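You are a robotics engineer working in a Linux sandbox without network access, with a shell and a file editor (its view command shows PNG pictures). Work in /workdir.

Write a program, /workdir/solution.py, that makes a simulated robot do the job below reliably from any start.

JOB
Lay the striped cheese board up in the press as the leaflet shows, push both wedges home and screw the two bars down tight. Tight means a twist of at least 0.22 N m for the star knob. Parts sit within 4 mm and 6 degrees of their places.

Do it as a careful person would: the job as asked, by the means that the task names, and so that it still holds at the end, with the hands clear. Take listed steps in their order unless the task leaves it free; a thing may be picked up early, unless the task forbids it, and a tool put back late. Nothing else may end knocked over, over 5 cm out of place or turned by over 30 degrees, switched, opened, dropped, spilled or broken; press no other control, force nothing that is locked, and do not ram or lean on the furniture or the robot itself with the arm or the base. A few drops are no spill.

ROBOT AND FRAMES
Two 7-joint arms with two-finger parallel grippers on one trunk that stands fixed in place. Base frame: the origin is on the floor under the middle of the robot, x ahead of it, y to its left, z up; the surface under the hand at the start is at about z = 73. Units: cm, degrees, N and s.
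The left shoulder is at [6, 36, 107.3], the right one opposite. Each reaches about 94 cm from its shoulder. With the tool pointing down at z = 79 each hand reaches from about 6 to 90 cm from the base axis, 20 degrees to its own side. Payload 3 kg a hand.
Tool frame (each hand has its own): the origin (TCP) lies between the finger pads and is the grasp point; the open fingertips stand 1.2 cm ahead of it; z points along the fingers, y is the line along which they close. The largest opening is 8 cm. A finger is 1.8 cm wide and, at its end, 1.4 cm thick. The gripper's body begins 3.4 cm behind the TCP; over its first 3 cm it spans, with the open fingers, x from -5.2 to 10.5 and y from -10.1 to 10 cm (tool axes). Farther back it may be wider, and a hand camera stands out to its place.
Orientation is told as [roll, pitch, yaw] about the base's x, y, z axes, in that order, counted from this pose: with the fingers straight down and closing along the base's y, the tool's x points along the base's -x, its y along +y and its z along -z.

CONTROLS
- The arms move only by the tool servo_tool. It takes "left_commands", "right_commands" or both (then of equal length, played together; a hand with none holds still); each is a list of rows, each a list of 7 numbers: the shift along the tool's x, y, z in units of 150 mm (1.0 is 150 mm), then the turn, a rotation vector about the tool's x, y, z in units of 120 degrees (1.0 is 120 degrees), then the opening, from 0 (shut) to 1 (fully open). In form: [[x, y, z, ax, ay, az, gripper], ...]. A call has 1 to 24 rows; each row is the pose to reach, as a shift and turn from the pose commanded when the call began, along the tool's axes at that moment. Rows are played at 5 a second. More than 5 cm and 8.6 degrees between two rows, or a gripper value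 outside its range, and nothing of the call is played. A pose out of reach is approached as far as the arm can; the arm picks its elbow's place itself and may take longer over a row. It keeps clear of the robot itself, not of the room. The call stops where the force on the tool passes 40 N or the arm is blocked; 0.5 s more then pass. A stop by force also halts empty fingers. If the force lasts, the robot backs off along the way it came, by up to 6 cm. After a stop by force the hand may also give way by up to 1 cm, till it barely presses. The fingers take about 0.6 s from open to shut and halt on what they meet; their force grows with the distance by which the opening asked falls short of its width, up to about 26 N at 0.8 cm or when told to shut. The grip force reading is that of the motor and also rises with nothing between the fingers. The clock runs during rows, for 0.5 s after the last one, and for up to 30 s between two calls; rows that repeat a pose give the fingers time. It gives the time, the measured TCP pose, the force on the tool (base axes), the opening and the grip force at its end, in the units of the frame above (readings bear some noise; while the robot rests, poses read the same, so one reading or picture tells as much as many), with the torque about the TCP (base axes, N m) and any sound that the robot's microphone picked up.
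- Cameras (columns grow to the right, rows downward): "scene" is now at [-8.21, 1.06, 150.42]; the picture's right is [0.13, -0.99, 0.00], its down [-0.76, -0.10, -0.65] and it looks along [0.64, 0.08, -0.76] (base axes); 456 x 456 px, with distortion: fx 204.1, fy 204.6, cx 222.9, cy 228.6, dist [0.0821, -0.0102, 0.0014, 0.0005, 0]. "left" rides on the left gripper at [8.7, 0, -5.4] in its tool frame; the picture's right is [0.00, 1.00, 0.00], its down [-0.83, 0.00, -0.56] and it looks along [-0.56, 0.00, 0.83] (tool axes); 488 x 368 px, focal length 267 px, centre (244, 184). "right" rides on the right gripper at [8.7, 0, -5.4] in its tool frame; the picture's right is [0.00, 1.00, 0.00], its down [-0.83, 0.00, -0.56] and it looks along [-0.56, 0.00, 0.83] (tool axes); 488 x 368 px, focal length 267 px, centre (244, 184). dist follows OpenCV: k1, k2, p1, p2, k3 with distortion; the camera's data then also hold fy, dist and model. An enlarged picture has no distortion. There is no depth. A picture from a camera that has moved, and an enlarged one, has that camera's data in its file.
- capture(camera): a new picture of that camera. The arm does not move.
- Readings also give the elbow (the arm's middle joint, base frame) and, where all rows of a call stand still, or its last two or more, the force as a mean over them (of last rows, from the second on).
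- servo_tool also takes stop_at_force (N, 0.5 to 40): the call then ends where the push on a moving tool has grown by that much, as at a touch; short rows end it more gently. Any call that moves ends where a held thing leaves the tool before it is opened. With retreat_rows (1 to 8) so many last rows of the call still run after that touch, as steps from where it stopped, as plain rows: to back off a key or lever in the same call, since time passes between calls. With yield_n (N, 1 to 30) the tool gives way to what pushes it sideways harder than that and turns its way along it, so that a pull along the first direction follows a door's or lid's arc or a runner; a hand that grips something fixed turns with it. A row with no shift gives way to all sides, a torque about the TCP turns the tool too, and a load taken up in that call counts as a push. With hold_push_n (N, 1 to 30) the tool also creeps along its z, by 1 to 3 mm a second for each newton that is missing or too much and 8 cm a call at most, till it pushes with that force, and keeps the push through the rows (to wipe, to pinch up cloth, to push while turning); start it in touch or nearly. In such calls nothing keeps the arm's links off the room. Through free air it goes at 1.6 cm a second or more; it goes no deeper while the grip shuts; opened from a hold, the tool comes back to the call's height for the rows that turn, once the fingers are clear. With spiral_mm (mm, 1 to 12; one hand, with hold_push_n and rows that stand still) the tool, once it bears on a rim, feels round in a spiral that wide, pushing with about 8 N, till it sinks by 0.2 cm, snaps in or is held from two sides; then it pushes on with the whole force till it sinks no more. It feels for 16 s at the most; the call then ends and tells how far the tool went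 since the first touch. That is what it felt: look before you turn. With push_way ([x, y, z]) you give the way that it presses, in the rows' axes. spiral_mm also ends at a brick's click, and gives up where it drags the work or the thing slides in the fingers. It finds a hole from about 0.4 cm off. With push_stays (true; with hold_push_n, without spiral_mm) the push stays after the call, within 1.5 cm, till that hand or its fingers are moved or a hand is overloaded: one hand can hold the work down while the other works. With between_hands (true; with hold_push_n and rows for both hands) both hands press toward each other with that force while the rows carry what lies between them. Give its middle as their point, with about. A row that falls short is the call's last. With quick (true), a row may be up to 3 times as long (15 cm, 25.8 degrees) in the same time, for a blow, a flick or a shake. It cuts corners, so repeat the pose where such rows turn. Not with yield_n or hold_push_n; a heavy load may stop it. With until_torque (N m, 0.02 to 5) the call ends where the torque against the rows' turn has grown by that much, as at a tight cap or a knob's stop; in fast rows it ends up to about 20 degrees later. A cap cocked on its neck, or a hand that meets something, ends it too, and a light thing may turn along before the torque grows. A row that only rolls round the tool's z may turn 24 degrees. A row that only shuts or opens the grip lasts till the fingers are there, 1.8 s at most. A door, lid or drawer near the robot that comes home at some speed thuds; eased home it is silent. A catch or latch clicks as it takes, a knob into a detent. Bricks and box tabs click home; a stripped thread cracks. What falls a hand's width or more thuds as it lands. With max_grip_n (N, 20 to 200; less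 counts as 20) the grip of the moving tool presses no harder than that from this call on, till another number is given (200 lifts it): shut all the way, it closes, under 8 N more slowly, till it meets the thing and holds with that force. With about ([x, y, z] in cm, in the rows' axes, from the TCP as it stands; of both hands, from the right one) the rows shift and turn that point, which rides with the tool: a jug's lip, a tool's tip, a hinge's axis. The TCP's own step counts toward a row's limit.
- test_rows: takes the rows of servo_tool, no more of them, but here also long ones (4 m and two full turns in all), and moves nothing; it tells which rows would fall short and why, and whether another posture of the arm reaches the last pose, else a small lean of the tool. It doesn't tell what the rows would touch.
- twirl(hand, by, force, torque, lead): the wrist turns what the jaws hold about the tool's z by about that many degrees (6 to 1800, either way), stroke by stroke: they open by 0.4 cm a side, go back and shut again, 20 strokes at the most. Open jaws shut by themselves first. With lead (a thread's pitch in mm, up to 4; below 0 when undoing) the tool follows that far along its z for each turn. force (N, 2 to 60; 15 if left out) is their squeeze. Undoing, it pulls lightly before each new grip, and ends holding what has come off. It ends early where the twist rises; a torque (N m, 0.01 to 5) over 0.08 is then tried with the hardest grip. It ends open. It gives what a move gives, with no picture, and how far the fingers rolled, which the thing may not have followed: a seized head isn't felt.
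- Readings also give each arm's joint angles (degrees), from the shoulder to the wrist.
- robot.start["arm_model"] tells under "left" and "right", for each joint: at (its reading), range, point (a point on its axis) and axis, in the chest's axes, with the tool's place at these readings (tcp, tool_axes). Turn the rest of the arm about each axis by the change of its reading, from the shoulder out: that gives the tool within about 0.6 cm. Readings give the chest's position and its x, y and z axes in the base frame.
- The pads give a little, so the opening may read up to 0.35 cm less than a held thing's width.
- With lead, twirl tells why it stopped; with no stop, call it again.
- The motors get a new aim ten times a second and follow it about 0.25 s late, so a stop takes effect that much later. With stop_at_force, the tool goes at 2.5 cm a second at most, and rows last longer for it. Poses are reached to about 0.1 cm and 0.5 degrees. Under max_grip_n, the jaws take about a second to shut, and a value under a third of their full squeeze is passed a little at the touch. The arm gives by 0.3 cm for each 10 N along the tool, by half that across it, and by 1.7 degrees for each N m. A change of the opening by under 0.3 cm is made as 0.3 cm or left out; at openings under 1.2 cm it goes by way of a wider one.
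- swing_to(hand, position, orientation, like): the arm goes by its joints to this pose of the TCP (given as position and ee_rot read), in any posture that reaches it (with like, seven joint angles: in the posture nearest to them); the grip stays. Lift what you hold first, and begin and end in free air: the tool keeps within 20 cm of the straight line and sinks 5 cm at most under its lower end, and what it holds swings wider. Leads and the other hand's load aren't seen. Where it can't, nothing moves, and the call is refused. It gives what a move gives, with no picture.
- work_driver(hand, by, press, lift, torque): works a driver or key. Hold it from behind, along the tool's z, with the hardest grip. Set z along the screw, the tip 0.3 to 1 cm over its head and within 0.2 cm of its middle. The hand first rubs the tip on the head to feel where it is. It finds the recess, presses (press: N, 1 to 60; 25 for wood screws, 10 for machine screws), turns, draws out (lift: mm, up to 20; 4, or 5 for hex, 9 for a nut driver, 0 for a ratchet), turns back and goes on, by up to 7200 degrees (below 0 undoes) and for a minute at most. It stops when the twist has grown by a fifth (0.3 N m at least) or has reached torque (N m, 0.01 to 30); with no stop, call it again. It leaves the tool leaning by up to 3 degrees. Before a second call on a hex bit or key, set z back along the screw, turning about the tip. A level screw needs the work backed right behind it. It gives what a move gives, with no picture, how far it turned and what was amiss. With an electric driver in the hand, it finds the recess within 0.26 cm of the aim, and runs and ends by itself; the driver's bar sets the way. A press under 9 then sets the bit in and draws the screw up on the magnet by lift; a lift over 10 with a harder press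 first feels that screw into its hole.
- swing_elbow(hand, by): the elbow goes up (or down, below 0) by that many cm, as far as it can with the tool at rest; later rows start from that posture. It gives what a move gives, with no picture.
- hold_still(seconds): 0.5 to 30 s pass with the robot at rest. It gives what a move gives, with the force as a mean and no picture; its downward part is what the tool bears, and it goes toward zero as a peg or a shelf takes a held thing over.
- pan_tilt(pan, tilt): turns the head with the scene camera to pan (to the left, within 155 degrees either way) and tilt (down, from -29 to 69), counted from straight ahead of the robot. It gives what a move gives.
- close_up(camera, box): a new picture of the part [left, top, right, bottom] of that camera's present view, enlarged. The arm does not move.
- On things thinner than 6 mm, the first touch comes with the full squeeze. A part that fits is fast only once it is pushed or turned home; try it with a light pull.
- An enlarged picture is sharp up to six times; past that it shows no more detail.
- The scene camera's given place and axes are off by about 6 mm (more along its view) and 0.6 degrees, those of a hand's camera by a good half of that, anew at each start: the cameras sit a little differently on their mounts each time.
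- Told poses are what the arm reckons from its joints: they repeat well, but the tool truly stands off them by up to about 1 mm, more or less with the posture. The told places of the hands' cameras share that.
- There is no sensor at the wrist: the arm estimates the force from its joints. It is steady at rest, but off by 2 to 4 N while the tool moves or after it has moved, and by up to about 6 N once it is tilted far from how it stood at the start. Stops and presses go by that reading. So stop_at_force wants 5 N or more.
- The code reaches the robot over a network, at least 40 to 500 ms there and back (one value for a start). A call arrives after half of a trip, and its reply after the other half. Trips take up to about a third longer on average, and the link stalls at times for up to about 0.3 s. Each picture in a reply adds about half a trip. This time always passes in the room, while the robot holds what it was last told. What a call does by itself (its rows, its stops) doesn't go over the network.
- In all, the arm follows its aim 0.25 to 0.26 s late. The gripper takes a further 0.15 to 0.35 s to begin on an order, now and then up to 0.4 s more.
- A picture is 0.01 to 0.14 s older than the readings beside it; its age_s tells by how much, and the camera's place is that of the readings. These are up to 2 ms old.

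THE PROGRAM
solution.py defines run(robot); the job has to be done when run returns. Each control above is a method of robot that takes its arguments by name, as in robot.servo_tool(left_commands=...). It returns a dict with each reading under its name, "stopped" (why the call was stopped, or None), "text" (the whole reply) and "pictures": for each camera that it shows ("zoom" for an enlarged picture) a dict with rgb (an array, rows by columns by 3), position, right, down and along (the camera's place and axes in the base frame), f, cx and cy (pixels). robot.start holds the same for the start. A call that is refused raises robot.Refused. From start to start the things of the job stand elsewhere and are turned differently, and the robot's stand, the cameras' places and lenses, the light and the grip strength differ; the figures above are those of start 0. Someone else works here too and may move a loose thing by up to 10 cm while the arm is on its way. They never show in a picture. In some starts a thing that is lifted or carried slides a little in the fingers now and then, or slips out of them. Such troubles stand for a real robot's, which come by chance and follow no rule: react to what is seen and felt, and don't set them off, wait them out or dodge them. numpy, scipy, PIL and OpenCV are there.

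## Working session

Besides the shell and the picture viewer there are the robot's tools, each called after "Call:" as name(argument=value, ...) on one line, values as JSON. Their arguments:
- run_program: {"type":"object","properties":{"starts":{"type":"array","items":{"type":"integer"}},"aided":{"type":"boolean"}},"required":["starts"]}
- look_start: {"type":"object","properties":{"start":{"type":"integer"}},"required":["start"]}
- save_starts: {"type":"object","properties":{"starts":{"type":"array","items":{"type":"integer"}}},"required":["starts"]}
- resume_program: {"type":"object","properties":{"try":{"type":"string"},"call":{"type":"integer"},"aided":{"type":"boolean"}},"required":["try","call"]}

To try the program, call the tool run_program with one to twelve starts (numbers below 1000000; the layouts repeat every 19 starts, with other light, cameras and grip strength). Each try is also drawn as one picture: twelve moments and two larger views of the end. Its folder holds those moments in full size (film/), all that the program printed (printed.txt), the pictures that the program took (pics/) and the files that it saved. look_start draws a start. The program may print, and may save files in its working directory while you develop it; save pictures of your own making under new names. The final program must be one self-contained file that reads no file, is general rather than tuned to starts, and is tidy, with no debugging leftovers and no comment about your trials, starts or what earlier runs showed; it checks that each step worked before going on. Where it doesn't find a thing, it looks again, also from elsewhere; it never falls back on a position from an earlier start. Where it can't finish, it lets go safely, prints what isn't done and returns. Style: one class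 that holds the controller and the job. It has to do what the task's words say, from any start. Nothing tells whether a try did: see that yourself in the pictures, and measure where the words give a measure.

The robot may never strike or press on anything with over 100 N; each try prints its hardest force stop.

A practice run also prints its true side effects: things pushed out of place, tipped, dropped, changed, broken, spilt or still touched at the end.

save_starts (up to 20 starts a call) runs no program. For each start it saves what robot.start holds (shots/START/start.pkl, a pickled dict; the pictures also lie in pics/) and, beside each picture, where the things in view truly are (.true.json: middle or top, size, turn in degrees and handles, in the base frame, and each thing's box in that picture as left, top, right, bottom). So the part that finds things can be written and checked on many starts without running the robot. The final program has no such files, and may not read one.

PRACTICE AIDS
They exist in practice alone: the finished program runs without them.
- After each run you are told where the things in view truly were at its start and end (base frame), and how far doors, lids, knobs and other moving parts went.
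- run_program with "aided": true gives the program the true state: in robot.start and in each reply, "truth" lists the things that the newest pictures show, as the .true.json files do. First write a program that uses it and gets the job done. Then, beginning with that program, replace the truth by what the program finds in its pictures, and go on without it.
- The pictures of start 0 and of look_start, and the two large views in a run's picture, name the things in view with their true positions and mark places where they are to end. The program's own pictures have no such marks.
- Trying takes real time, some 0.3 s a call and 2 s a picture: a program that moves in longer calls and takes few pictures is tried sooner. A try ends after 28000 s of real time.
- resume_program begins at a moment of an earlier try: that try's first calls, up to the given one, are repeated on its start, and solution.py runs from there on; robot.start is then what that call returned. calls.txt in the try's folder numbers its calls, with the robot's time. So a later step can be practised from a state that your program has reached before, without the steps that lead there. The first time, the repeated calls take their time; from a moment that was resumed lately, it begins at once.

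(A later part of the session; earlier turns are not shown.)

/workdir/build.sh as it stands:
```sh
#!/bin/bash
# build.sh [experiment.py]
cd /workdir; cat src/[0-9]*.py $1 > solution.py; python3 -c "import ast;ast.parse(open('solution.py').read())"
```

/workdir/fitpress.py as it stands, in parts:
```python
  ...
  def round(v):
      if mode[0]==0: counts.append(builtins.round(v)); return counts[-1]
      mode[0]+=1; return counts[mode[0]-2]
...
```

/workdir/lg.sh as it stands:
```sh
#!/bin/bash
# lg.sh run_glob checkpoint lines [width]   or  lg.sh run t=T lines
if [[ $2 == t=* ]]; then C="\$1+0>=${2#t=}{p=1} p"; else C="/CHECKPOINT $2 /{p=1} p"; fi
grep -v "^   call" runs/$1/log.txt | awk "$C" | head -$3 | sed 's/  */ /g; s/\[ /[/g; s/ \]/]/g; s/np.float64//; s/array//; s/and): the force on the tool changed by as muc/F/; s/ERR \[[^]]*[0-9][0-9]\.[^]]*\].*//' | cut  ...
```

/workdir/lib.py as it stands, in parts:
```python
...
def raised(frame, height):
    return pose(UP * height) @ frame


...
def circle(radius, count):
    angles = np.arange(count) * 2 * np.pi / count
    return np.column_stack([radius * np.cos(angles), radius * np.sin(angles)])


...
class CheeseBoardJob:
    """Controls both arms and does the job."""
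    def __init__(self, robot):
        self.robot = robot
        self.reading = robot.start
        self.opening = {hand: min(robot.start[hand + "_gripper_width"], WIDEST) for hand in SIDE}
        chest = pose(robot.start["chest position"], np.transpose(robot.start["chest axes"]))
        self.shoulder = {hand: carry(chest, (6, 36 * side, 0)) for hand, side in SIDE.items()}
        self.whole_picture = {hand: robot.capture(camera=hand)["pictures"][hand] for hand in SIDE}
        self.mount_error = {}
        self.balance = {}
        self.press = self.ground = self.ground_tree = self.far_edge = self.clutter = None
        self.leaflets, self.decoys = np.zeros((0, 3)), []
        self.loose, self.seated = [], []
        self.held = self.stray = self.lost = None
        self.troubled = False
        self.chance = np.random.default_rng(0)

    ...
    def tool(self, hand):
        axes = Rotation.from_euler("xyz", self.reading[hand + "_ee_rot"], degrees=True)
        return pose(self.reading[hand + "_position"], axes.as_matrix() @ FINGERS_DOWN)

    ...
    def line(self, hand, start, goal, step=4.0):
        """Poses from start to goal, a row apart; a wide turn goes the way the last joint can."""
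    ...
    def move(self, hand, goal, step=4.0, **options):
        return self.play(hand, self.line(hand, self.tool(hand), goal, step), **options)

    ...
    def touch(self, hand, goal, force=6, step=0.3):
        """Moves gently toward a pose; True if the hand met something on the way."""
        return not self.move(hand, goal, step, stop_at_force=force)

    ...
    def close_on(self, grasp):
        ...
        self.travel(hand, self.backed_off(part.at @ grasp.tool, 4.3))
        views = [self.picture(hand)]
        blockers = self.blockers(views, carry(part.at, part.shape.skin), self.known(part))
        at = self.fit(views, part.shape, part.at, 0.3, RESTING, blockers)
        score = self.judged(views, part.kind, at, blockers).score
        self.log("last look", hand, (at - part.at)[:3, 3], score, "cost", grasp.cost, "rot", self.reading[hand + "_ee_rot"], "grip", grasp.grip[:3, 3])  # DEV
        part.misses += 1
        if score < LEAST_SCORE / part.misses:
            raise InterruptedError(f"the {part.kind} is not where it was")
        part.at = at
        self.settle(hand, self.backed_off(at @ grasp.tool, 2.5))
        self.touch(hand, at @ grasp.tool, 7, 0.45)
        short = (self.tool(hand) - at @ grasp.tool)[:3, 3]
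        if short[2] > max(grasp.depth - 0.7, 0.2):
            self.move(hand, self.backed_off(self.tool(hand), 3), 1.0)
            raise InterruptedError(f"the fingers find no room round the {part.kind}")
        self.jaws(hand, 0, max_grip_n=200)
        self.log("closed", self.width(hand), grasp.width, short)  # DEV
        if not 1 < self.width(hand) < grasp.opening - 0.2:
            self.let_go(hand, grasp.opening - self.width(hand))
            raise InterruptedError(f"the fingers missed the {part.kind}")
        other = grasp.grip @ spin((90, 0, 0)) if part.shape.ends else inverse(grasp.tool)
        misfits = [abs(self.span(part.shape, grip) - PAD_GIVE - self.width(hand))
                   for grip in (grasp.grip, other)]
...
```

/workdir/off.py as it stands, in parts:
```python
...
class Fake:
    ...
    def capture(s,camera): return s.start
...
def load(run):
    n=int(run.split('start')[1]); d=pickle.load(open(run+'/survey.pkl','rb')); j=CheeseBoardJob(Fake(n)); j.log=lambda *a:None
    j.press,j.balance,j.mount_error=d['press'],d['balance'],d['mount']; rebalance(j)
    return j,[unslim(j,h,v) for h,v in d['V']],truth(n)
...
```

```bash
cd /workdir && cat > t61.py <<'E'
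import pickle,sys,numpy as np,cv2
ims=[]
for r in sys.argv[1:]:
    st,loose,seated=pickle.load(open(f'runs/{r}/state0.pkl','rb'))
    im=np.zeros((500,700,3),np.uint8)
    def px(p): return int(350-p[1]*5),int(560-p[0]*5)
    for P,rad in ((st['ground'],2),(st['clutter'],2)):
        P=P[np.argsort(P[:,2])]
        c=cv2.applyColorMap(np.uint8(np.clip((P[:,2]-72)/16,0,1)*255)[:,None],cv2.COLORMAP_JET)[:,0]
        for p,k in zip(P,c): cv2.circle(im,px(p),rad,k.tolist(),-1)
    for k,at,s in loose: cv2.circle(im,px(at[:3,3]),5,(255,255,255),1)
    for y in (50,55,60): cv2.line(im,px((20,y)),px((110,y)),(128,128,128))
    cv2.putText(im,r,(300,490),0,.6,(255,255,255))
    C=st['clutter'];print(r,st['far_edge'],st['press'][:3,3].round(1),C[(C[:,1]>51)].shape, np.percentile(st['ground'][:,1],[99,100]).round(1))
    ims.append(im)
cv2.imwrite('m.png',np.vstack([np.hstack(ims[i:i+2]) for i in range(0,len(ims),2)]))
E
python3 t61.py 029_start31 029_start40 029_start29 029_start53
```

```text
029_start31 102.3650043659359 [66.3  6.2 76.9] (246, 3) [55.1 70.7]
029_start40 102.21730829597395 [66.3 -3.8 76.9] (221, 3) [44.3 59.2]
029_start29 102.13762613441006 [66.3 -3.7 76.9] (135, 3) [45.2 60.8]
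029_start53 101.94693863287894 [66.3  1.2 77. ] (348, 3) [50.  65.5]
```

View /workdir/m.png

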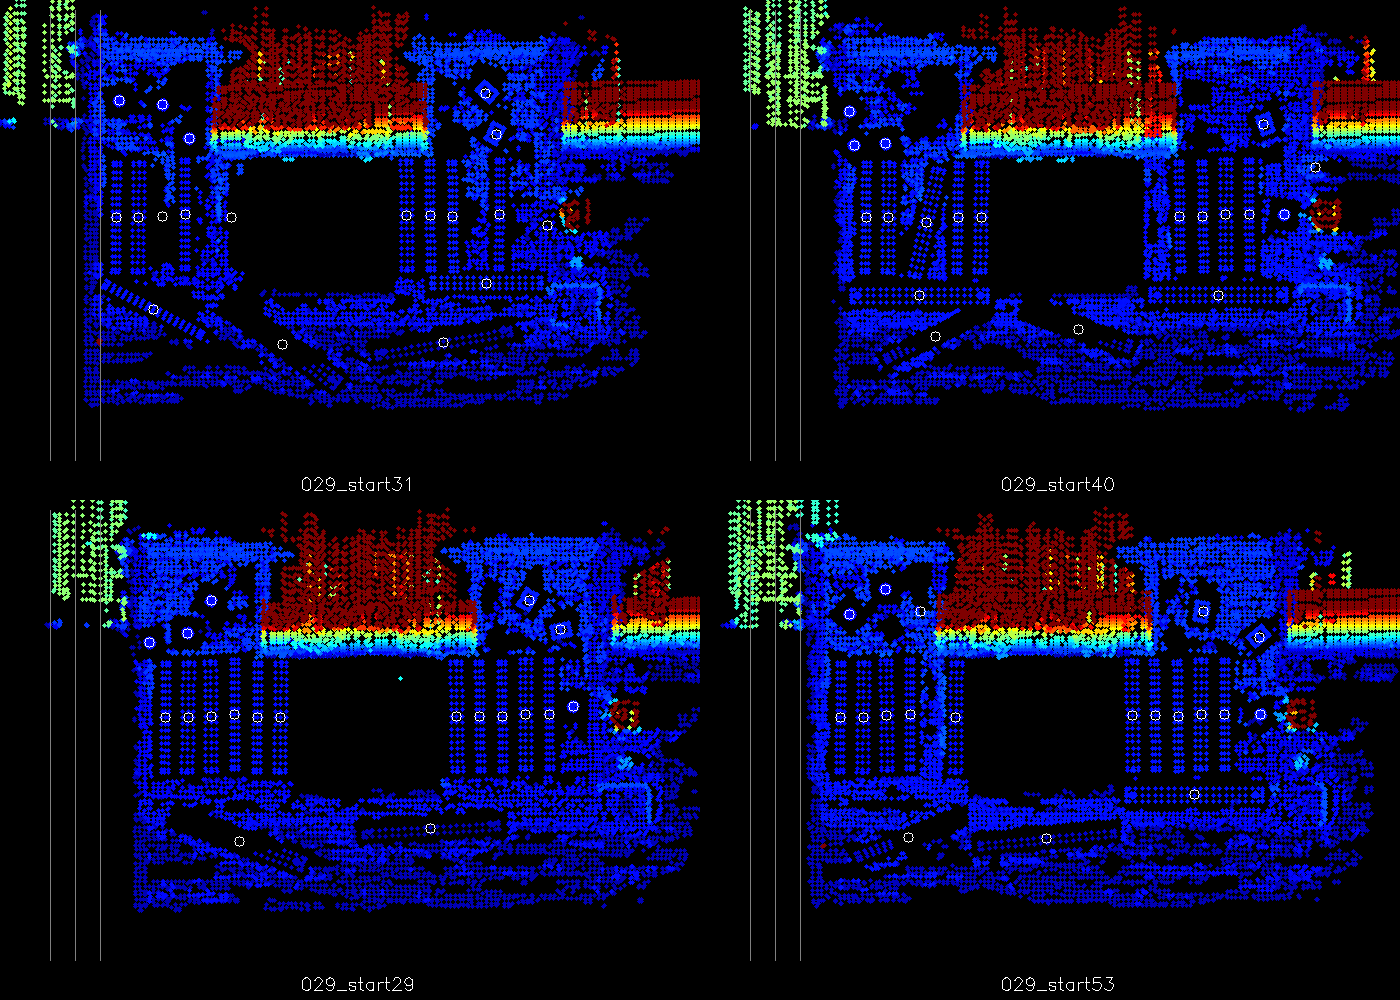

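```bash
cd /workdir; for r in runs/02[89]*; do echo $r; grep -A3 "held thing left" $r/log.txt | sed "s/{.*} stopped/stopped/; s/'2.22 times; it has an f, cx and cy of its own': ''/zoom/" | cut -c1-110; done | head -150
```

```text
runs/028_start11
runs/028_start13
runs/028_start16
runs/028_start17
runs/028_start18
   call 456 stopped in row 10 (left hand): the held thing left the tool; the commanded pose is now the measure
658 TROUBLE stopped in row 10 (left hand): the held thing left the tool; the commanded pose is now the measure
658 joints [-3. 26. 10.] [ -9. -30. -13.]
658 searching cream left
673 found cream [75.63 34.43 74.79] 1 91 0.69
--
   call 482 stopped in row 6 (left hand): the held thing left the tool; the commanded pose is now the measured
691 TROUBLE the cream slipped out
691 joints [-7. 42.  9.] [ -9. -30. -13.]
691 searching cream left
runs/028_start5
runs/028_start6
runs/028_start9
runs/029_start13
runs/029_start29
runs/029_start31
runs/029_start38
runs/029_start40
   call 279 stopped in row 8 (left hand): the held thing left the tool; the commanded pose is now the measured
430 TROUBLE the orange slipped out
430 joints [-4. 32.  7.] [-16. -30.  -7.]
430 searching orange left
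--
   call 616 stopped in row 8 (right hand): the held thing left the tool; the commanded pose is now the measure
   call 617 stopped in row 8 (right hand): the force on the tool passed its limit at 48 N (the readings are fr
   call 618 {'stops so far': '1, the hardest at 48 N'} None
   call 619 {'stops so far': '1, the hardest at 48 N'} None
runs/029_start51
runs/029_start52
runs/029_start53
   call 218 stopped in row 6 (left hand): the held thing left the tool; the commanded pose is now the measured
352 TROUBLE the red slipped out
352 straighten right [18.4, -38.1, -39.0, 152.1, -26.1, 62.0, -0.9]
355 straightened [-29.5, -30.3, 6.9, 153.2, 4.2, 56.9, -25.7] None
--
   call 629 stopped in row 4 (right hand): the held thing left the tool; the commanded pose is now the measure
1082 TROUBLE stopped in row 4 (right hand): the held thing left the tool; the commanded pose is now the measur
1082 joints [ -3. -31. -19.] [ 8.  8. -6.]
1082 searching bar right
1098 found bar [ 53.15 -29.43  75.37] 90 1 0.78
```

```bash
cd /workdir && for r in runs/02[3-9]*; do grep -H -o "passed its limit at [0-9]* N (the readings are from after the stop); the commanded pose is now\|blocked.\{0,40\}$" $r/log.txt | cut -c1-70; done
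```

```text
runs/023_start15/log.txt:passed its limit at 42 N (the readings are fr
runs/026_start3/log.txt:passed its limit at 57 N (the readings are fro
runs/029_start31/log.txt:passed its limit at 41 N (the readings are fr
runs/029_start31/log.txt:passed its limit at 69 N (the readings are fr
runs/029_start40/log.txt:passed its limit at 48 N (the readings are fr
```

```bash
cd /workdir && cp -r src src_029 && cat > e7.py <<'E'
def run(robot):
    np.set_printoptions(precision=2, suppress=True, linewidth=200)
    j = CheeseBoardJob(robot); h = "left"
    def show(tag):
        r = j.reading
        print(tag, r[h+"_position"], r[h+"_ee_rot"], "F", r[h+"_force"], "T", r[h+"_ft_torque"], r[h+"_joint angles"], str(r.get("stopped"))[10:90], file=open("log.txt","a"))
    show("start")
    j.reading = robot.pan_tilt(pan=30, tilt=36)
    robot.capture(camera="scene"); robot.close_up(camera="scene", box=[170,170,290,290])
    start = j.tool(h)
    j.touch(h, raised(start, -2.5), 7, 0.45); show("touch")
    robot.close_up(camera="scene", box=[170,170,290,290]); robot.capture(camera="left")
    for k in range(12):
        j.touch(h, raised(j.tool(h), 0.29), 15, 0.15); show("up")
    robot.capture(camera="left")
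    j.move(h, start, 0.5); show("back")
    for k in range(9):
        stop = j.touch(h, raised(start, -0.29*(k+1)), 15, 0.15); show("down")
        if stop: break
    j.touch(h, raised(start, 2), 15, 0.3); show("out")
E
./build.sh e7.py
```

```text
(no output)
```

Call:
resume_program(try="029_start31", call=725, aided=true)

```text
start 31: the program ran to its end; ended at 1332 s after 25 calls; force stops 1, the hardest at 40 N; side effects: none; picture: runs/030_start31/film.png
truly, at the start (base frame, cm): brown hardwood strip middle [68.5, 23.8, 75.3], turned -91.0 degrees; cream hardwood strip middle [68.8, -20.6, 75.3], turned -89.0 degrees; red hardwood strip middle [69.1, 33.0, 75.3], turned -90.0 degrees; cream hardwood strip middle [50.1, 39.4, 75.3], turned 152.0 degrees; orange hardwood strip middle [68.8, -11.4, 75.3], turned -89.0 degrees; brown hardwood strip middle [55.3, -27.3, 75.3], turned -180.0 degrees; orange hardwood strip middle [68.5, 42.2, 75.3], turned -91.0 degrees; cream hardwood strip middle [68.8, -16.0, 75.3], turned -89.0 degrees; red hardwood strip middle [69.1, -29.8, 75.3], turned -90.0 degrees; cream hardwood strip middle [68.5, 46.8, 75.3], turned -91.0 degrees; brown hardwood strip middle [68.8, 37.6, 75.3], turned -89.0 degrees; oak wedge middle [85.1, -29.2, 76.5], turned -117.0 degrees; oak wedge middle [93.4, -27.2, 76.5], turned 136.0 degrees; clamping bar middle [43.1, 13.6, 75.0], turned -126.0 degrees; clamping bar middle [43.3, -18.8, 74.2], turned 100.0 degrees; star knob middle [91.8, 46.2, 75.3], turned 158.0 degrees
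truly, at the end (base frame, cm): brown hardwood strip middle [66.3, -0.9, 78.0], turned -90.0 degrees; cream hardwood strip middle [66.3, 3.7, 78.0], turned -90.0 degrees; red hardwood strip middle [66.2, 13.1, 78.0], turned -90.0 degrees; cream hardwood strip middle [66.3, 0.9, 78.0], turned 90.0 degrees; orange hardwood strip middle [66.3, 5.5, 78.0], turned -90.0 degrees; brown hardwood strip middle [66.2, 7.7, 78.0], turned 90.0 degrees; orange hardwood strip middle [66.3, 9.9, 78.0], turned -90.0 degrees; cream hardwood strip middle [66.2, 11.7, 78.0], turned -90.0 degrees; red hardwood strip middle [66.3, 2.3, 78.0], turned -90.0 degrees; cream hardwood strip middle [66.2, 14.5, 78.0], turned -90.0 degrees; brown hardwood strip middle [66.3, 16.3, 78.0], turned -90.0 degrees; oak wedge middle [69.6, -3.6, 79.2], turned -89.0 degrees; oak wedge middle [63.0, -3.6, 79.2], turned -90.0 degrees; clamping bar middle [74.5, 6.2, 80.3], turned -90.0 degrees; clamping bar middle [58.1, 6.2, 80.3], turned 90.0 degrees; star knob middle [91.8, 46.2, 75.3], turned 158.0 degrees
```

```bash
cd /workdir; cut -c1-220 runs/030_start31/log.txt; ls runs/030_start31/pics/*.png | tail -8; python3 - <<'E'
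import cv2,glob,numpy as np
fs=sorted(glob.glob('/workdir/runs/030_start31/pics/*.png'))
fs=[f for f in fs if 'zoom' in f][-2:]+[f for f in fs if 'left' in f][-2:]
cv2.imwrite('/workdir/m.png',np.hstack([cv2.resize(cv2.imread(f),(500,460)) for f in fs[:3]]))
E
```

```text
start [91.5, 46.13, 78.31] [-0.3, 44.5, -172.2] F [-0.4, -2.5, 1.5] T [0.26, 0.19, 0.15] [-17.0, 75.1, 11.3, 57.6, -49.2, 5.0, -143.0] 
touch [91.55, 46.07, 77.83] [-0.8, 44.4, -172.0] F [-4.0, -1.6, 1.9] T [0.28, 0.0, 0.24] [-16.3, 75.6, 10.2, 56.9, -49.3, 5.1, -141.9]  row 3 (left hand): the force on the tool changed by as much as was asked; the c
up [91.49, 46.18, 77.84] [-0.6, 44.7, -171.6] F [-1.9, -1.4, 0.7] T [0.06, 0.06, 0.11] [-16.0, 75.6, 9.5, 57.0, -49.4, 4.7, -140.8]  row 1 (left hand): the force on the tool passed its limit at 40 N (the readings
up [91.51, 46.16, 78.11] [-0.5, 44.7, -171.7] F [-1.0, -2.0, 0.8] T [0.06, 0.21, 0.06] [-16.2, 75.2, 9.8, 57.4, -49.4, 4.6, -141.1] 
up [91.51, 46.17, 78.41] [-0.5, 44.7, -171.6] F [-0.7, -1.2, 0.3] T [-0.01, 0.16, -0.16] [-16.3, 74.7, 9.9, 57.8, -49.4, 4.7, -141.1] 
up [91.5, 46.08, 78.75] [-0.5, 44.8, -171.7] F [-1.1, -0.5, -0.1] T [0.18, -0.08, -0.16] [-16.2, 74.0, 9.7, 58.6, -49.6, 4.6, -140.7] 
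up [91.47, 46.08, 79.0] [-0.5, 44.7, -171.7] F [-1.3, -2.6, 0.4] T [0.14, -0.07, 0.01] [-16.3, 73.6, 9.7, 59.0, -49.6, 4.6, -140.7] 
up [91.49, 46.07, 79.31] [-0.5, 44.7, -171.7] F [-1.1, -0.8, -0.1] T [0.09, -0.01, 0.02] [-16.3, 73.1, 9.8, 59.4, -49.6, 4.7, -140.7] 
up [91.5, 46.09, 79.59] [-0.5, 44.7, -171.7] F [-0.5, -0.5, 1.2] T [-0.04, 0.17, -0.04] [-16.4, 72.7, 9.9, 59.8, -49.7, 4.8, -140.7] 
up [91.49, 46.08, 79.82] [-0.5, 44.7, -171.7] F [-1.1, -0.5, 1.8] T [-0.18, 0.12, 0.0] [-16.5, 72.3, 10.0, 60.1, -49.7, 4.8, -140.7] 
up [91.46, 46.08, 80.18] [-0.5, 44.7, -171.7] F [-3.1, -0.7, 1.4] T [-0.12, -0.14, -0.05] [-16.5, 71.7, 10.1, 60.7, -49.7, 4.9, -140.6] 
up [91.47, 46.07, 80.45] [-0.5, 44.7, -171.7] F [-2.2, -0.3, 0.5] T [-0.05, -0.22, -0.09] [-16.6, 71.3, 10.1, 61.0, -49.8, 5.0, -140.7] 
up [91.48, 46.06, 80.71] [-0.5, 44.7, -171.7] F [-2.1, -1.9, 0.2] T [0.2, -0.22, 0.03] [-16.7, 70.9, 10.2, 61.4, -49.8, 5.1, -140.7] 
up [91.49, 46.04, 81.06] [-0.5, 44.7, -171.7] F [-1.4, -1.1, -0.2] T [0.1, 0.05, -0.06] [-16.8, 70.4, 10.3, 61.8, -49.8, 5.2, -140.7] 
back [91.51, 46.17, 78.29] [-0.2, 44.2, -171.9] F [-2.1, -0.8, 1.1] T [0.0, 0.0, 0.06] [-17.2, 75.0, 11.7, 57.7, -49.2, 5.4, -143.2] 
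down [91.41, 46.11, 78.02] [-0.5, 44.6, -172.6] F [0.2, -0.9, 1.1] T [0.09, 0.12, -0.01] [-17.0, 75.3, 11.1, 57.6, -49.6, 4.5, -142.9] 
down [91.5, 46.1, 77.94] [-0.8, 44.7, -172.5] F [-0.6, -1.5, -0.3] T [0.12, -0.08, 0.1] [-16.5, 75.5, 10.5, 57.2, -49.6, 4.6, -142.2]  row 3 (left hand): the force on the tool changed by as much as was asked; the c
out [91.51, 46.08, 80.27] [0.2, 44.5, -171.9] F [-1.6, -0.5, -0.3] T [0.02, -0.11, -0.17] [-17.8, 72.0, 12.1, 60.7, -49.5, 5.3, -142.8] 
runs/030_start31/pics/787_left.png
runs/030_start31/pics/788_right.png
runs/030_start31/pics/790_scene.png
runs/030_start31/pics/791_zoom.png
runs/030_start31/pics/793_zoom.png
runs/030_start31/pics/794_left.png
runs/030_start31/pics/807_left.png
```

View /workdir/m.png

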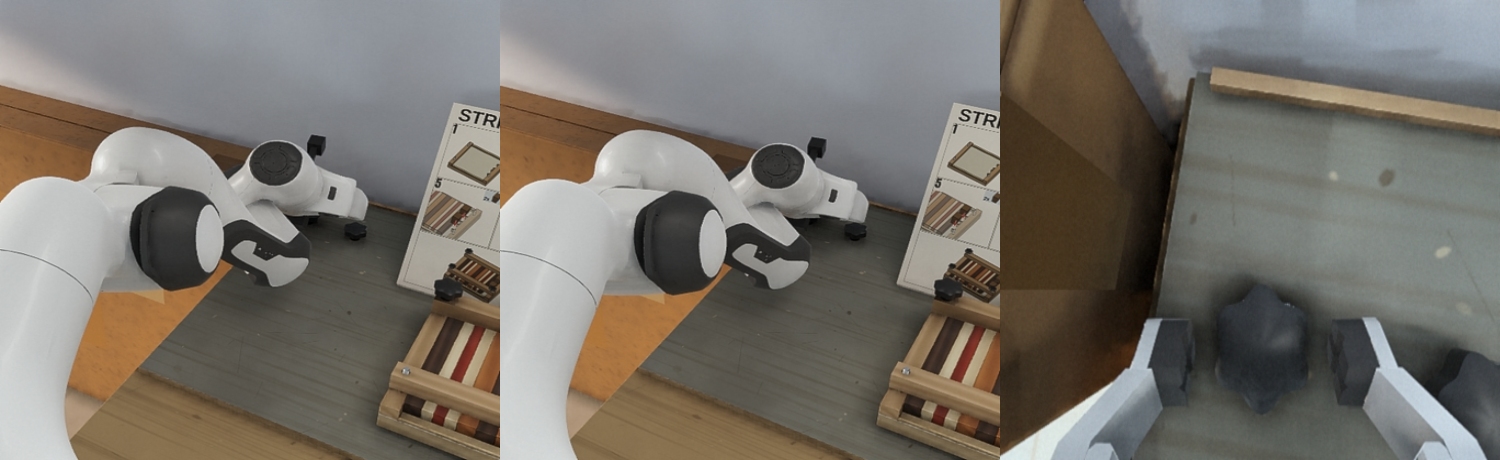

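```bash
cd /workdir && cat > t62.py <<'E'
import pickle,glob,numpy as np
np.set_printoptions(precision=1,suppress=True,linewidth=200)
for r in sorted(glob.glob('runs/02[3489]*/state0.pkl')):
    st,loose,seated=pickle.load(open(r,'rb')); G,C,p=st['ground'],st['clutter'],st['press'][:3,3]
    end=np.percentile(G[G[:,0]<p[0],1],99.5)
    P=np.vstack([G,C]); B=P[P[:,1]>end+1.5]; T=C[(C[:,1]>end-1)&(C[:,2]>78)&(C[:,0]>80)]
    print(r[5:16],'end %.1f'%(end-p[1]),len(B),'x',np.percentile(B[:,0],[0,1,3]),'y',np.percentile(B[:,1]-p[1],[0,3]),'z',np.percentile(B[:,2],[50,80,97,100]),'| tall',len(T),T.min(0)[:2]-(0,p[1]) if len(T) else '')
E
python3 t62.py
```

```text
023_start0/ end 46.5 480 x [50.2 77.1 86.4] y [48.  48.4] z [79.7 80.4 80.4 80.9] | tall 360 [87.  48.6]
023_start10 end 46.7 424 x [86.4 86.8 86.9] y [48.2 48.6] z [79.8 80.6 80.6 80.6] | tall 375 [86.4 48.6]
023_start12 end 46.5 384 x [86.  86.6 87.1] y [48.1 48.3] z [79.7 79.7 79.8 80.2] | tall 326 [86.  48.3]
023_start13 end 46.5 365 x [85.8 86.4 86.7] y [48.1 48.4] z [79.7 79.8 80.5 80.6] | tall 284 [87.1 48.8]
023_start14 end 46.5 332 x [54.  54.6 58.7] y [48.  48.4] z [79.7 80.5 80.5 80.5] | tall 266 [86.5 48.5]
023_start15 end 46.1 400 x [86.6 86.8 87.1] y [47.7 48.2] z [79.6 80.1 80.4 80.4] | tall 318 [87.  48.4]
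023_start2/ end 46.5 518 x [86.3 86.8 86.9] y [48.  48.3] z [79.7 79.7 80.5 80.5] | tall 415 [86.8 48.4]
023_start6/ end 46.2 531 x [85.7 86.  86.6] y [47.7 47.9] z [79.6 80.4 80.4 80.4] | tall 367 [86.5 48.4]
024_start0/ end 46.5 526 x [50.1 85.8 86.4] y [48.  48.3] z [79.6 80.4 80.4 81.1] | tall 395 [86.4 48.6]
024_start1/ end 46.5 584 x [54.2 86.4 86.7] y [48.  48.4] z [79.5 80.3 80.3 80.3] | tall 464 [87.  48.4]
024_start15 end 46.2 466 x [76.6 86.6 87. ] y [47.8 48.5] z [80.4 80.4 80.4 81.2] | tall 386 [86.9 48.5]
024_start3/ end 46.9 451 x [55.1 70.9 86.8] y [48.5 48.6] z [80.3 80.3 80.3 80.3] | tall 362 [87.  48.5]
024_start4/ end 46.6 346 x [85.8 86.6 87.2] y [48.1 48.4] z [79.8 79.9 79.9 79.9] | tall 291 [85.8 48.4]
024_start5/ end 46.5 334 x [85.8 86.3 86.6] y [48.1 48.4] z [79.4 80.1 80.4 80.4] | tall 239 [86.5 48.6]
024_start7/ end 46.5 470 x [86.4 87.1 87.6] y [48.2 48.7] z [80.4 80.4 80.9 80.9] | tall 414 [86.4 48.6]
024_start8/ end 46.5 468 x [85.8 86.3 86.6] y [48.  48.5] z [80.1 80.3 80.3 81.1] | tall 348 [86.5 48.6]
028_start11 end 46.5 369 x [86.2 86.6 87. ] y [48.1 48.6] z [79.9 79.9 80.7 80.7] | tall 320 [87.6 48.6]
028_start13 end 46.5 419 x [52.5 54.  60. ] y [48.1 48.6] z [79.8 80.5 80.6 80.6] | tall 335 [86.4 48.8]
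028_start16 end 46.5 362 x [85.8 86.6 87.2] y [48.  48.6] z [79.9 80.7 80.7 80.7] | tall 286 [87.2 48.6]
028_start17 end 46.0 516 x [84.8 86.1 86.7] y [47.6 47.8] z [79.5 80.3 80.3 80.8] | tall 393 [86.1 48.8]
028_start18 end 46.2 291 x [85.7 86.  86.4] y [47.7 48.1] z [79.7 79.8 79.8 80.2] | tall 217 [86.7 48.7]
028_start5/ end 46.5 361 x [86.3 86.5 86.7] y [48.  48.4] z [79.6 79.7 80.  80.1] | tall 273 [86.3 48.7]
028_start6/ end 46.2 512 x [85.6 86.4 86.7] y [47.7 48. ] z [79.6 80.4 80.4 80.4] | tall 345 [86.7 48.3]
028_start9/ end 46.4 448 x [75.9 86.4 87.1] y [47.9 48.2] z [80.2 80.3 80.3 80.3] | tall 375 [86.4 48.3]
029_start13 end 46.5 479 x [52.8 54.5 59.3] y [48.  48.6] z [79.7 80.5 80.6 80.6] | tall 370 [86.5 48.8]
029_start29 end 46.5 411 x [84.9 86.1 86.6] y [48.  48.1] z [79.5 80.3 80.3 80.7] | tall 283 [87.  48.6]
029_start31 end 46.6 349 x [85.8 86.4 86.6] y [48.1 48.3] z [79.6 80.4 81.1 81.1] | tall 238 [87.  48.6]
029_start38 end 46.5 454 x [85.8 86.5 86.9] y [48.1 48.4] z [79.5 80.3 80.3 80.3] | tall 379 [86.9 45.7]
029_start40 end 45.9 527 x [86.2 86.5 86.8] y [47.4 48.1] z [79.6 80.4 80.4 80.4] | tall 425 [86.8 48.3]
029_start51 end 46.6 385 x [86.4 86.5 86.7] y [48.1 48.4] z [79.6 80.3 81.1 81.1] | tall 287 [87.5 48.6]
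029_start52 end 46.4 353 x [86.3 86.4 86.7] y [47.9 48.5] z [79.9 79.9 79.9 79.9] | tall 285 [87.1 48.6]
029_start53 end 46.3 517 x [86.2 86.5 86.8] y [47.9 48.3] z [79.6 80.4 80.5 80.5] | tall 413 [86.5 45.4]
```

```bash
cd /workdir && for r in runs/02[3489]*; do echo $r $(grep -h TROUBLE $r/log.txt | cut -d' ' -f1,3- | sed 's/stopped in row [0-9]* ([a-z ]*): //; s/; the commanded.*//; s/the //g; s/is not where it was/moved/; s/fingers find no room round/NOROOM/' | head -12 | tr '\n' ';'); done | cut -c1-260; python3 - <<'E'
import pickle,glob,numpy as np
np.set_printoptions(precision=1,suppress=True,linewidth=200)
for r in sorted(glob.glob('/workdir/runs/02[3489]*/state0.pkl')):
    st,loose,seated=pickle.load(open(r,'rb')); G,C,p=st['ground'],st['clutter'],st['press'][:3,3]
    end=np.percentile(G[G[:,0]<p[0],1],99.5)
    T=C[(C[:,1]>end+1.5)&(C[:,2]>78.5)&(C[:,0]<85)]
    if len(T): print(r,len(T),T[:3])
E
grep -n "def level_grid" -A8 src/*.py; grep -n "def close(" -A6 src/*.py;  grep -n "def thinned" -A6 src/*.py
```

```text
runs/023_start0 783 wedge moved;846 a wedge lies where no hand can get at it;877 a wedge lies where no hand can get at it;911 a wedge lies where no hand can get at it;939 a wedge lies where no hand can get at it;971 a wedge lies where no hand can get at it;100
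runs/023_start10 416 held thing left tool;
runs/023_start12 647 held thing left tool;1219 knob moved;1725 NOROOM knob;1765 NOROOM knob;1796 NOROOM knob;
runs/023_start13 1554 held thing left tool;1967 something lies where bench was bare;
runs/023_start14 455 orange slipped out;
runs/023_start15 1318 right arm falls short;1823 knob moved;2063 knob moved;2088 right arm falls short;2112 NOROOM knob;2269 knob moved;2290 NOROOM knob;2306 knob moved;2358 right arm falls short;2375 knob moved;2396 right arm falls short;2400 right arm falls 
runs/023_start2 348 cream moved;612 cream slipped out;
runs/023_start6 177 brown moved;
runs/024_start0
runs/024_start1 289 red moved;341 held thing left tool;805 held thing left tool;1001 wedge moved;1157 held thing left tool;1166 wedge slipped out;
runs/024_start15 623 cream moved;
runs/024_start3
runs/024_start4 1786 knob moved;
runs/024_start5 975 wedge moved;1015 wedge is stuck;1051 wedge is stuck;1109 wedge is stuck;1136 wedge is stuck;1163 wedge is stuck;
runs/024_start7 1418 knob moved;1890 knob moved;1920 knob moved;1945 knob moved;
runs/024_start8 304 held thing left tool;451 held thing left tool;1294 knob slipped out;
runs/028_start11 458 brown moved;1758 NOROOM knob;
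runs/028_start13 788 a cream lies where no hand can get at it;795 a cream lies where no hand can get at it;801 a cream lies where no hand can get at it;807 a cream lies where no hand can get at it;814 a cream lies where no hand can get at it;820 a cream lies w
runs/028_start16 1041 bar moved;
runs/028_start17 582 red moved;
runs/028_start18 658 held thing left tool;691 cream slipped out;
runs/028_start5 268 cream moved;
runs/028_start6 220 cream moved;
runs/028_start9
runs/029_start13 752 NOROOM cream;770 NOROOM cream;788 NOROOM cream;
runs/029_start29 440 orange moved;
runs/029_start31 865 wedge moved;1258 NOROOM knob;1284 NOROOM knob;1311 NOROOM knob;1425 knob moved;
runs/029_start38 650 red moved;
runs/029_start40 430 orange slipped out;623 cream moved;1004 wedge is stuck;
runs/029_start51
runs/029_start52
runs/029_start53 210 brown moved;352 red slipped out;1082 held thing left tool;
/workdir/runs/023_start14/state0.pkl 25 [[54.  63.5 78.8]
 [54.6 54.4 78.8]
 [54.3 62.3 78.8]]
/workdir/runs/024_start1/state0.pkl 1 [[54.2 64.  78.6]]
/workdir/runs/028_start13/state0.pkl 24 [[52.8 52.4 79.8]
 [52.5 52.9 79.8]
 [52.5 53.6 79.8]]
/workdir/runs/029_start13/state0.pkl 33 [[52.8 52.6 79.8]
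 [53.1 53.3 78.8]
 [53.1 53.6 78.8]]
src/45_press.py:5:    def level_grid(low, high, cell, height):
src/45_press.py-6-        x, y = np.meshgrid(np.arange(low[0], high[0], cell), np.arange(low[1], high[1], cell),
src/45_press.py-7-                           indexing="ij")
src/45_press.py-8-        return np.dstack([x, y, np.full_like(x, height, float)])
src/45_press.py-9-
src/45_press.py-10-    def spot_press(self):
src/45_press.py-11-        """Finds the press roughly, as a white square in a wooden frame, with the head camera."""
src/45_press.py-12-        for pan in (None, 0, 25, -25):
src/45_press.py-13-            if pan is not None:
src/10_geom.py:59:def close(a, b, distance, angle):
src/10_geom.py-60-    """Whether two poses differ by less than a distance and an angle."""
src/10_geom.py-61-    error = inverse(a) @ b
src/10_geom.py-62-    return np.linalg.norm(error[:3, 3]) < distance and np.linalg.norm(turn_of(error)) < angle
src/10_geom.py-63-
src/10_geom.py-64-
src/10_geom.py-65-def bearing(v):
src/10_geom.py:180:def thinned(points, cell):
src/10_geom.py-181-    """One of the points from each cell of a grid."""
src/10_geom.py-182-    cells = np.round(points / cell).astype(np.int64) @ (1 << 40, 1 << 20, 1)
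src/10_geom.py-183-    return points[np.unique(cells, return_index=True)[1]]
src/10_geom.py-184-
src/10_geom.py-185-
src/10_geom.py-186-def off_lines(points, lines):
```

```bash
cd /workdir && ./lg.sh 028_start11 t=1735 16; echo; ./lg.sh 023_start12 t=1700 8; echo; ./lg.sh 029_start13 t=735 16; cat ed.py
```

```text
1743 inspected knob [89.37 35.75 75.26] [0.55 0.83 0.] [0. -0. -1.] 0.73 
1752 last look left [0.09 -0.09 0.] 0.73 cost 42.69 rot [3.2, -22.1, -52.8] grip [-0.76 0. 0.68]
1758 TROUBLE the fingers find no room round the knob
1758 joints [-8. 70. 9.] [6. -34. -27.]
1764 inspected knob [89.33 35.73 75.29] [0.55 0.83 0.] [0. -0. -1.] 0.73 
1773 last look left [0.06 -0.02 0.] 0.7 cost 46.02 rot [0.1, -24.4, -48.7] grip [-0.19 0. 0.43]
1780 closed 3.47 3.56 [-0. 0.04 0.07]
1782 load 3.47 [0.6 0.52 0.2 0.29] [-0.03 0.02 -0.02] [0. -0.17 0.] 
1782 joints [-8. 71. 10.] [6. -34. -27.]
1782 put aside [42. 2. 75.13] [0. 0.99 -0.16] ((-90.00000000000003), ([57.17, -0. , 0.]))
1796 joints [58. 48. -2.] [6. -34. -27.]
1804 inspected knob [42.37 0.67 74.3] [-0.98 0.15 0.1] [0.18 0.75 0.63] 0.69 
1811 last look left [0.07 -0.03 0.] 0.76 cost 18.03 rot [-0.3, -4.9, -103.3] grip [-0.29 -0. 0.17]
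1817 closed 3.57 3.97 [0.04 0.01 0.03]
1819 load 3.57 [0.46 0.43 0.44 0.3] [0.01 -0.01 -0.] [0. -0.02 -0.02] 
1819 joints [27. 27. 14.] [6. -34. -27.]

1702 inspected knob [66.71 -39.6 75.35] [0.83 0.56 -0.] [0. 0. 1.] 0.53 
1719 last look right [0.06 0.03 0.] 0.52 cost 20.42 rot [-0.2, -35.1, -85.9] grip [0.23 -0. 0.98]
1725 TROUBLE the fingers find no room round the knob
1725 straighten right [46.7, 48.9, -44.6, 113.2, -5.0, 33.0, 102.5]
1733 straightened [-29.4, -30.2, 6.9, 153.1, 4.1, 57.0, -25.6] None
1733 joints [-16. -30. -7.] [-29. -30. 7.]
1739 inspected knob [66.73 -39.57 75.35] [0.83 0.56 -0.] [-0. 0. 1.] 0.5 
1761 last look right [0.02 0.03 -0.] 0.44 cost 21.74 rot [11.3, 18.5, 158.0] grip [0.17 -0. 0.9]

740 inspected cream [46.01 18.36 73.64] [-0. 1. 0.] [1. 0. -0.01] 0.73 ERR [0.01 0.06 -0.06] yaw 89.0 tilt 90
745 last look left [0.01 -0.01 -0.] 0.74 cost 33.07 rot [-0.1, 0.0, -90.1] grip [-10. 0. 0.77]
752 TROUBLE the fingers find no room round the cream
752 joints [1. 16. 7.] [-20. -30. -2.]
758 inspected cream [46.01 18.36 73.66] [-0. 1. 0.] [1. 0. -0.04] 0.77 ERR [0.01 0.06 -0.04] yaw 89.0 tilt 90
763 last look left [-0.01 0. -0.] 0.74 cost 33.85 rot [0.3, -0.2, -90.2] grip [-10. 0. 0.77]
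770 TROUBLE the fingers find no room round the cream
770 joints [-6. 17. 12.] [-20. -30. -2.]
776 inspected cream [45.99 18.38 73.66] [-0. 1. 0.] [1. 0. -0.03] 0.72 ERR [-0.01 0.08 -0.04] yaw 89.0 tilt 90
781 last look left [0.01 -0.02 -0.] 0.74 cost 37.96 rot [-0.1, 0.2, -90.1] grip [-10. 0. 1.17]
788 TROUBLE the fingers find no room round the cream
788 joints [-12. 18. 18.] [-20. -30. -2.]
794 inspected cream [45.99 18.37 73.65] [-0. 1. -0.] [1. 0. -0.02] 0.73 ERR [-0.01 0.07 -0.05] yaw 89.0 tilt 90
794 drag cream [-1. 0. 0.] 1.4 8.0 ((-216.0), ([0., -0., 0.]))
813 dragged [-2.5 0.01 -0.06] -0.03 [-5. 2.6 9.8] None
815 straighten left [-23.7, 26.2, 44.2, 148.6, -57.5, 21.3, -143.0]
import glob
def sub(a,b):
    fs=[f for f in glob.glob('/workdir/src/*.py') if a in open(f).read()]
    assert len(fs)==1,(a,fs)
    s=open(fs[0]).read(); assert s.count(a)==1,(a,s.count(a)); open(fs[0],'w').write(s.replace(a,b))
def redef(name,text):
    """replace a function or method (with its decorator) by text"""
    import re
    for f in glob.glob('/workdir/src/*.py'):
        s=open(f).read(); m=re.search(r'^( *)(@.*\n *)?def %s\('%name,s,re.M)
        if m:
            ind=len(m.group(1)); e=re.compile(r'\n+(?= {0,%d}\S)'%ind).search(s,m.end())
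            end=e.start() if e else len(s.rstrip())
            open(f,'w').write(s[:m.start()]+text.strip('\n')+s[end:] if text else s[:m.start()].rstrip('\n')+s[end:]); return
    assert 0,name
```

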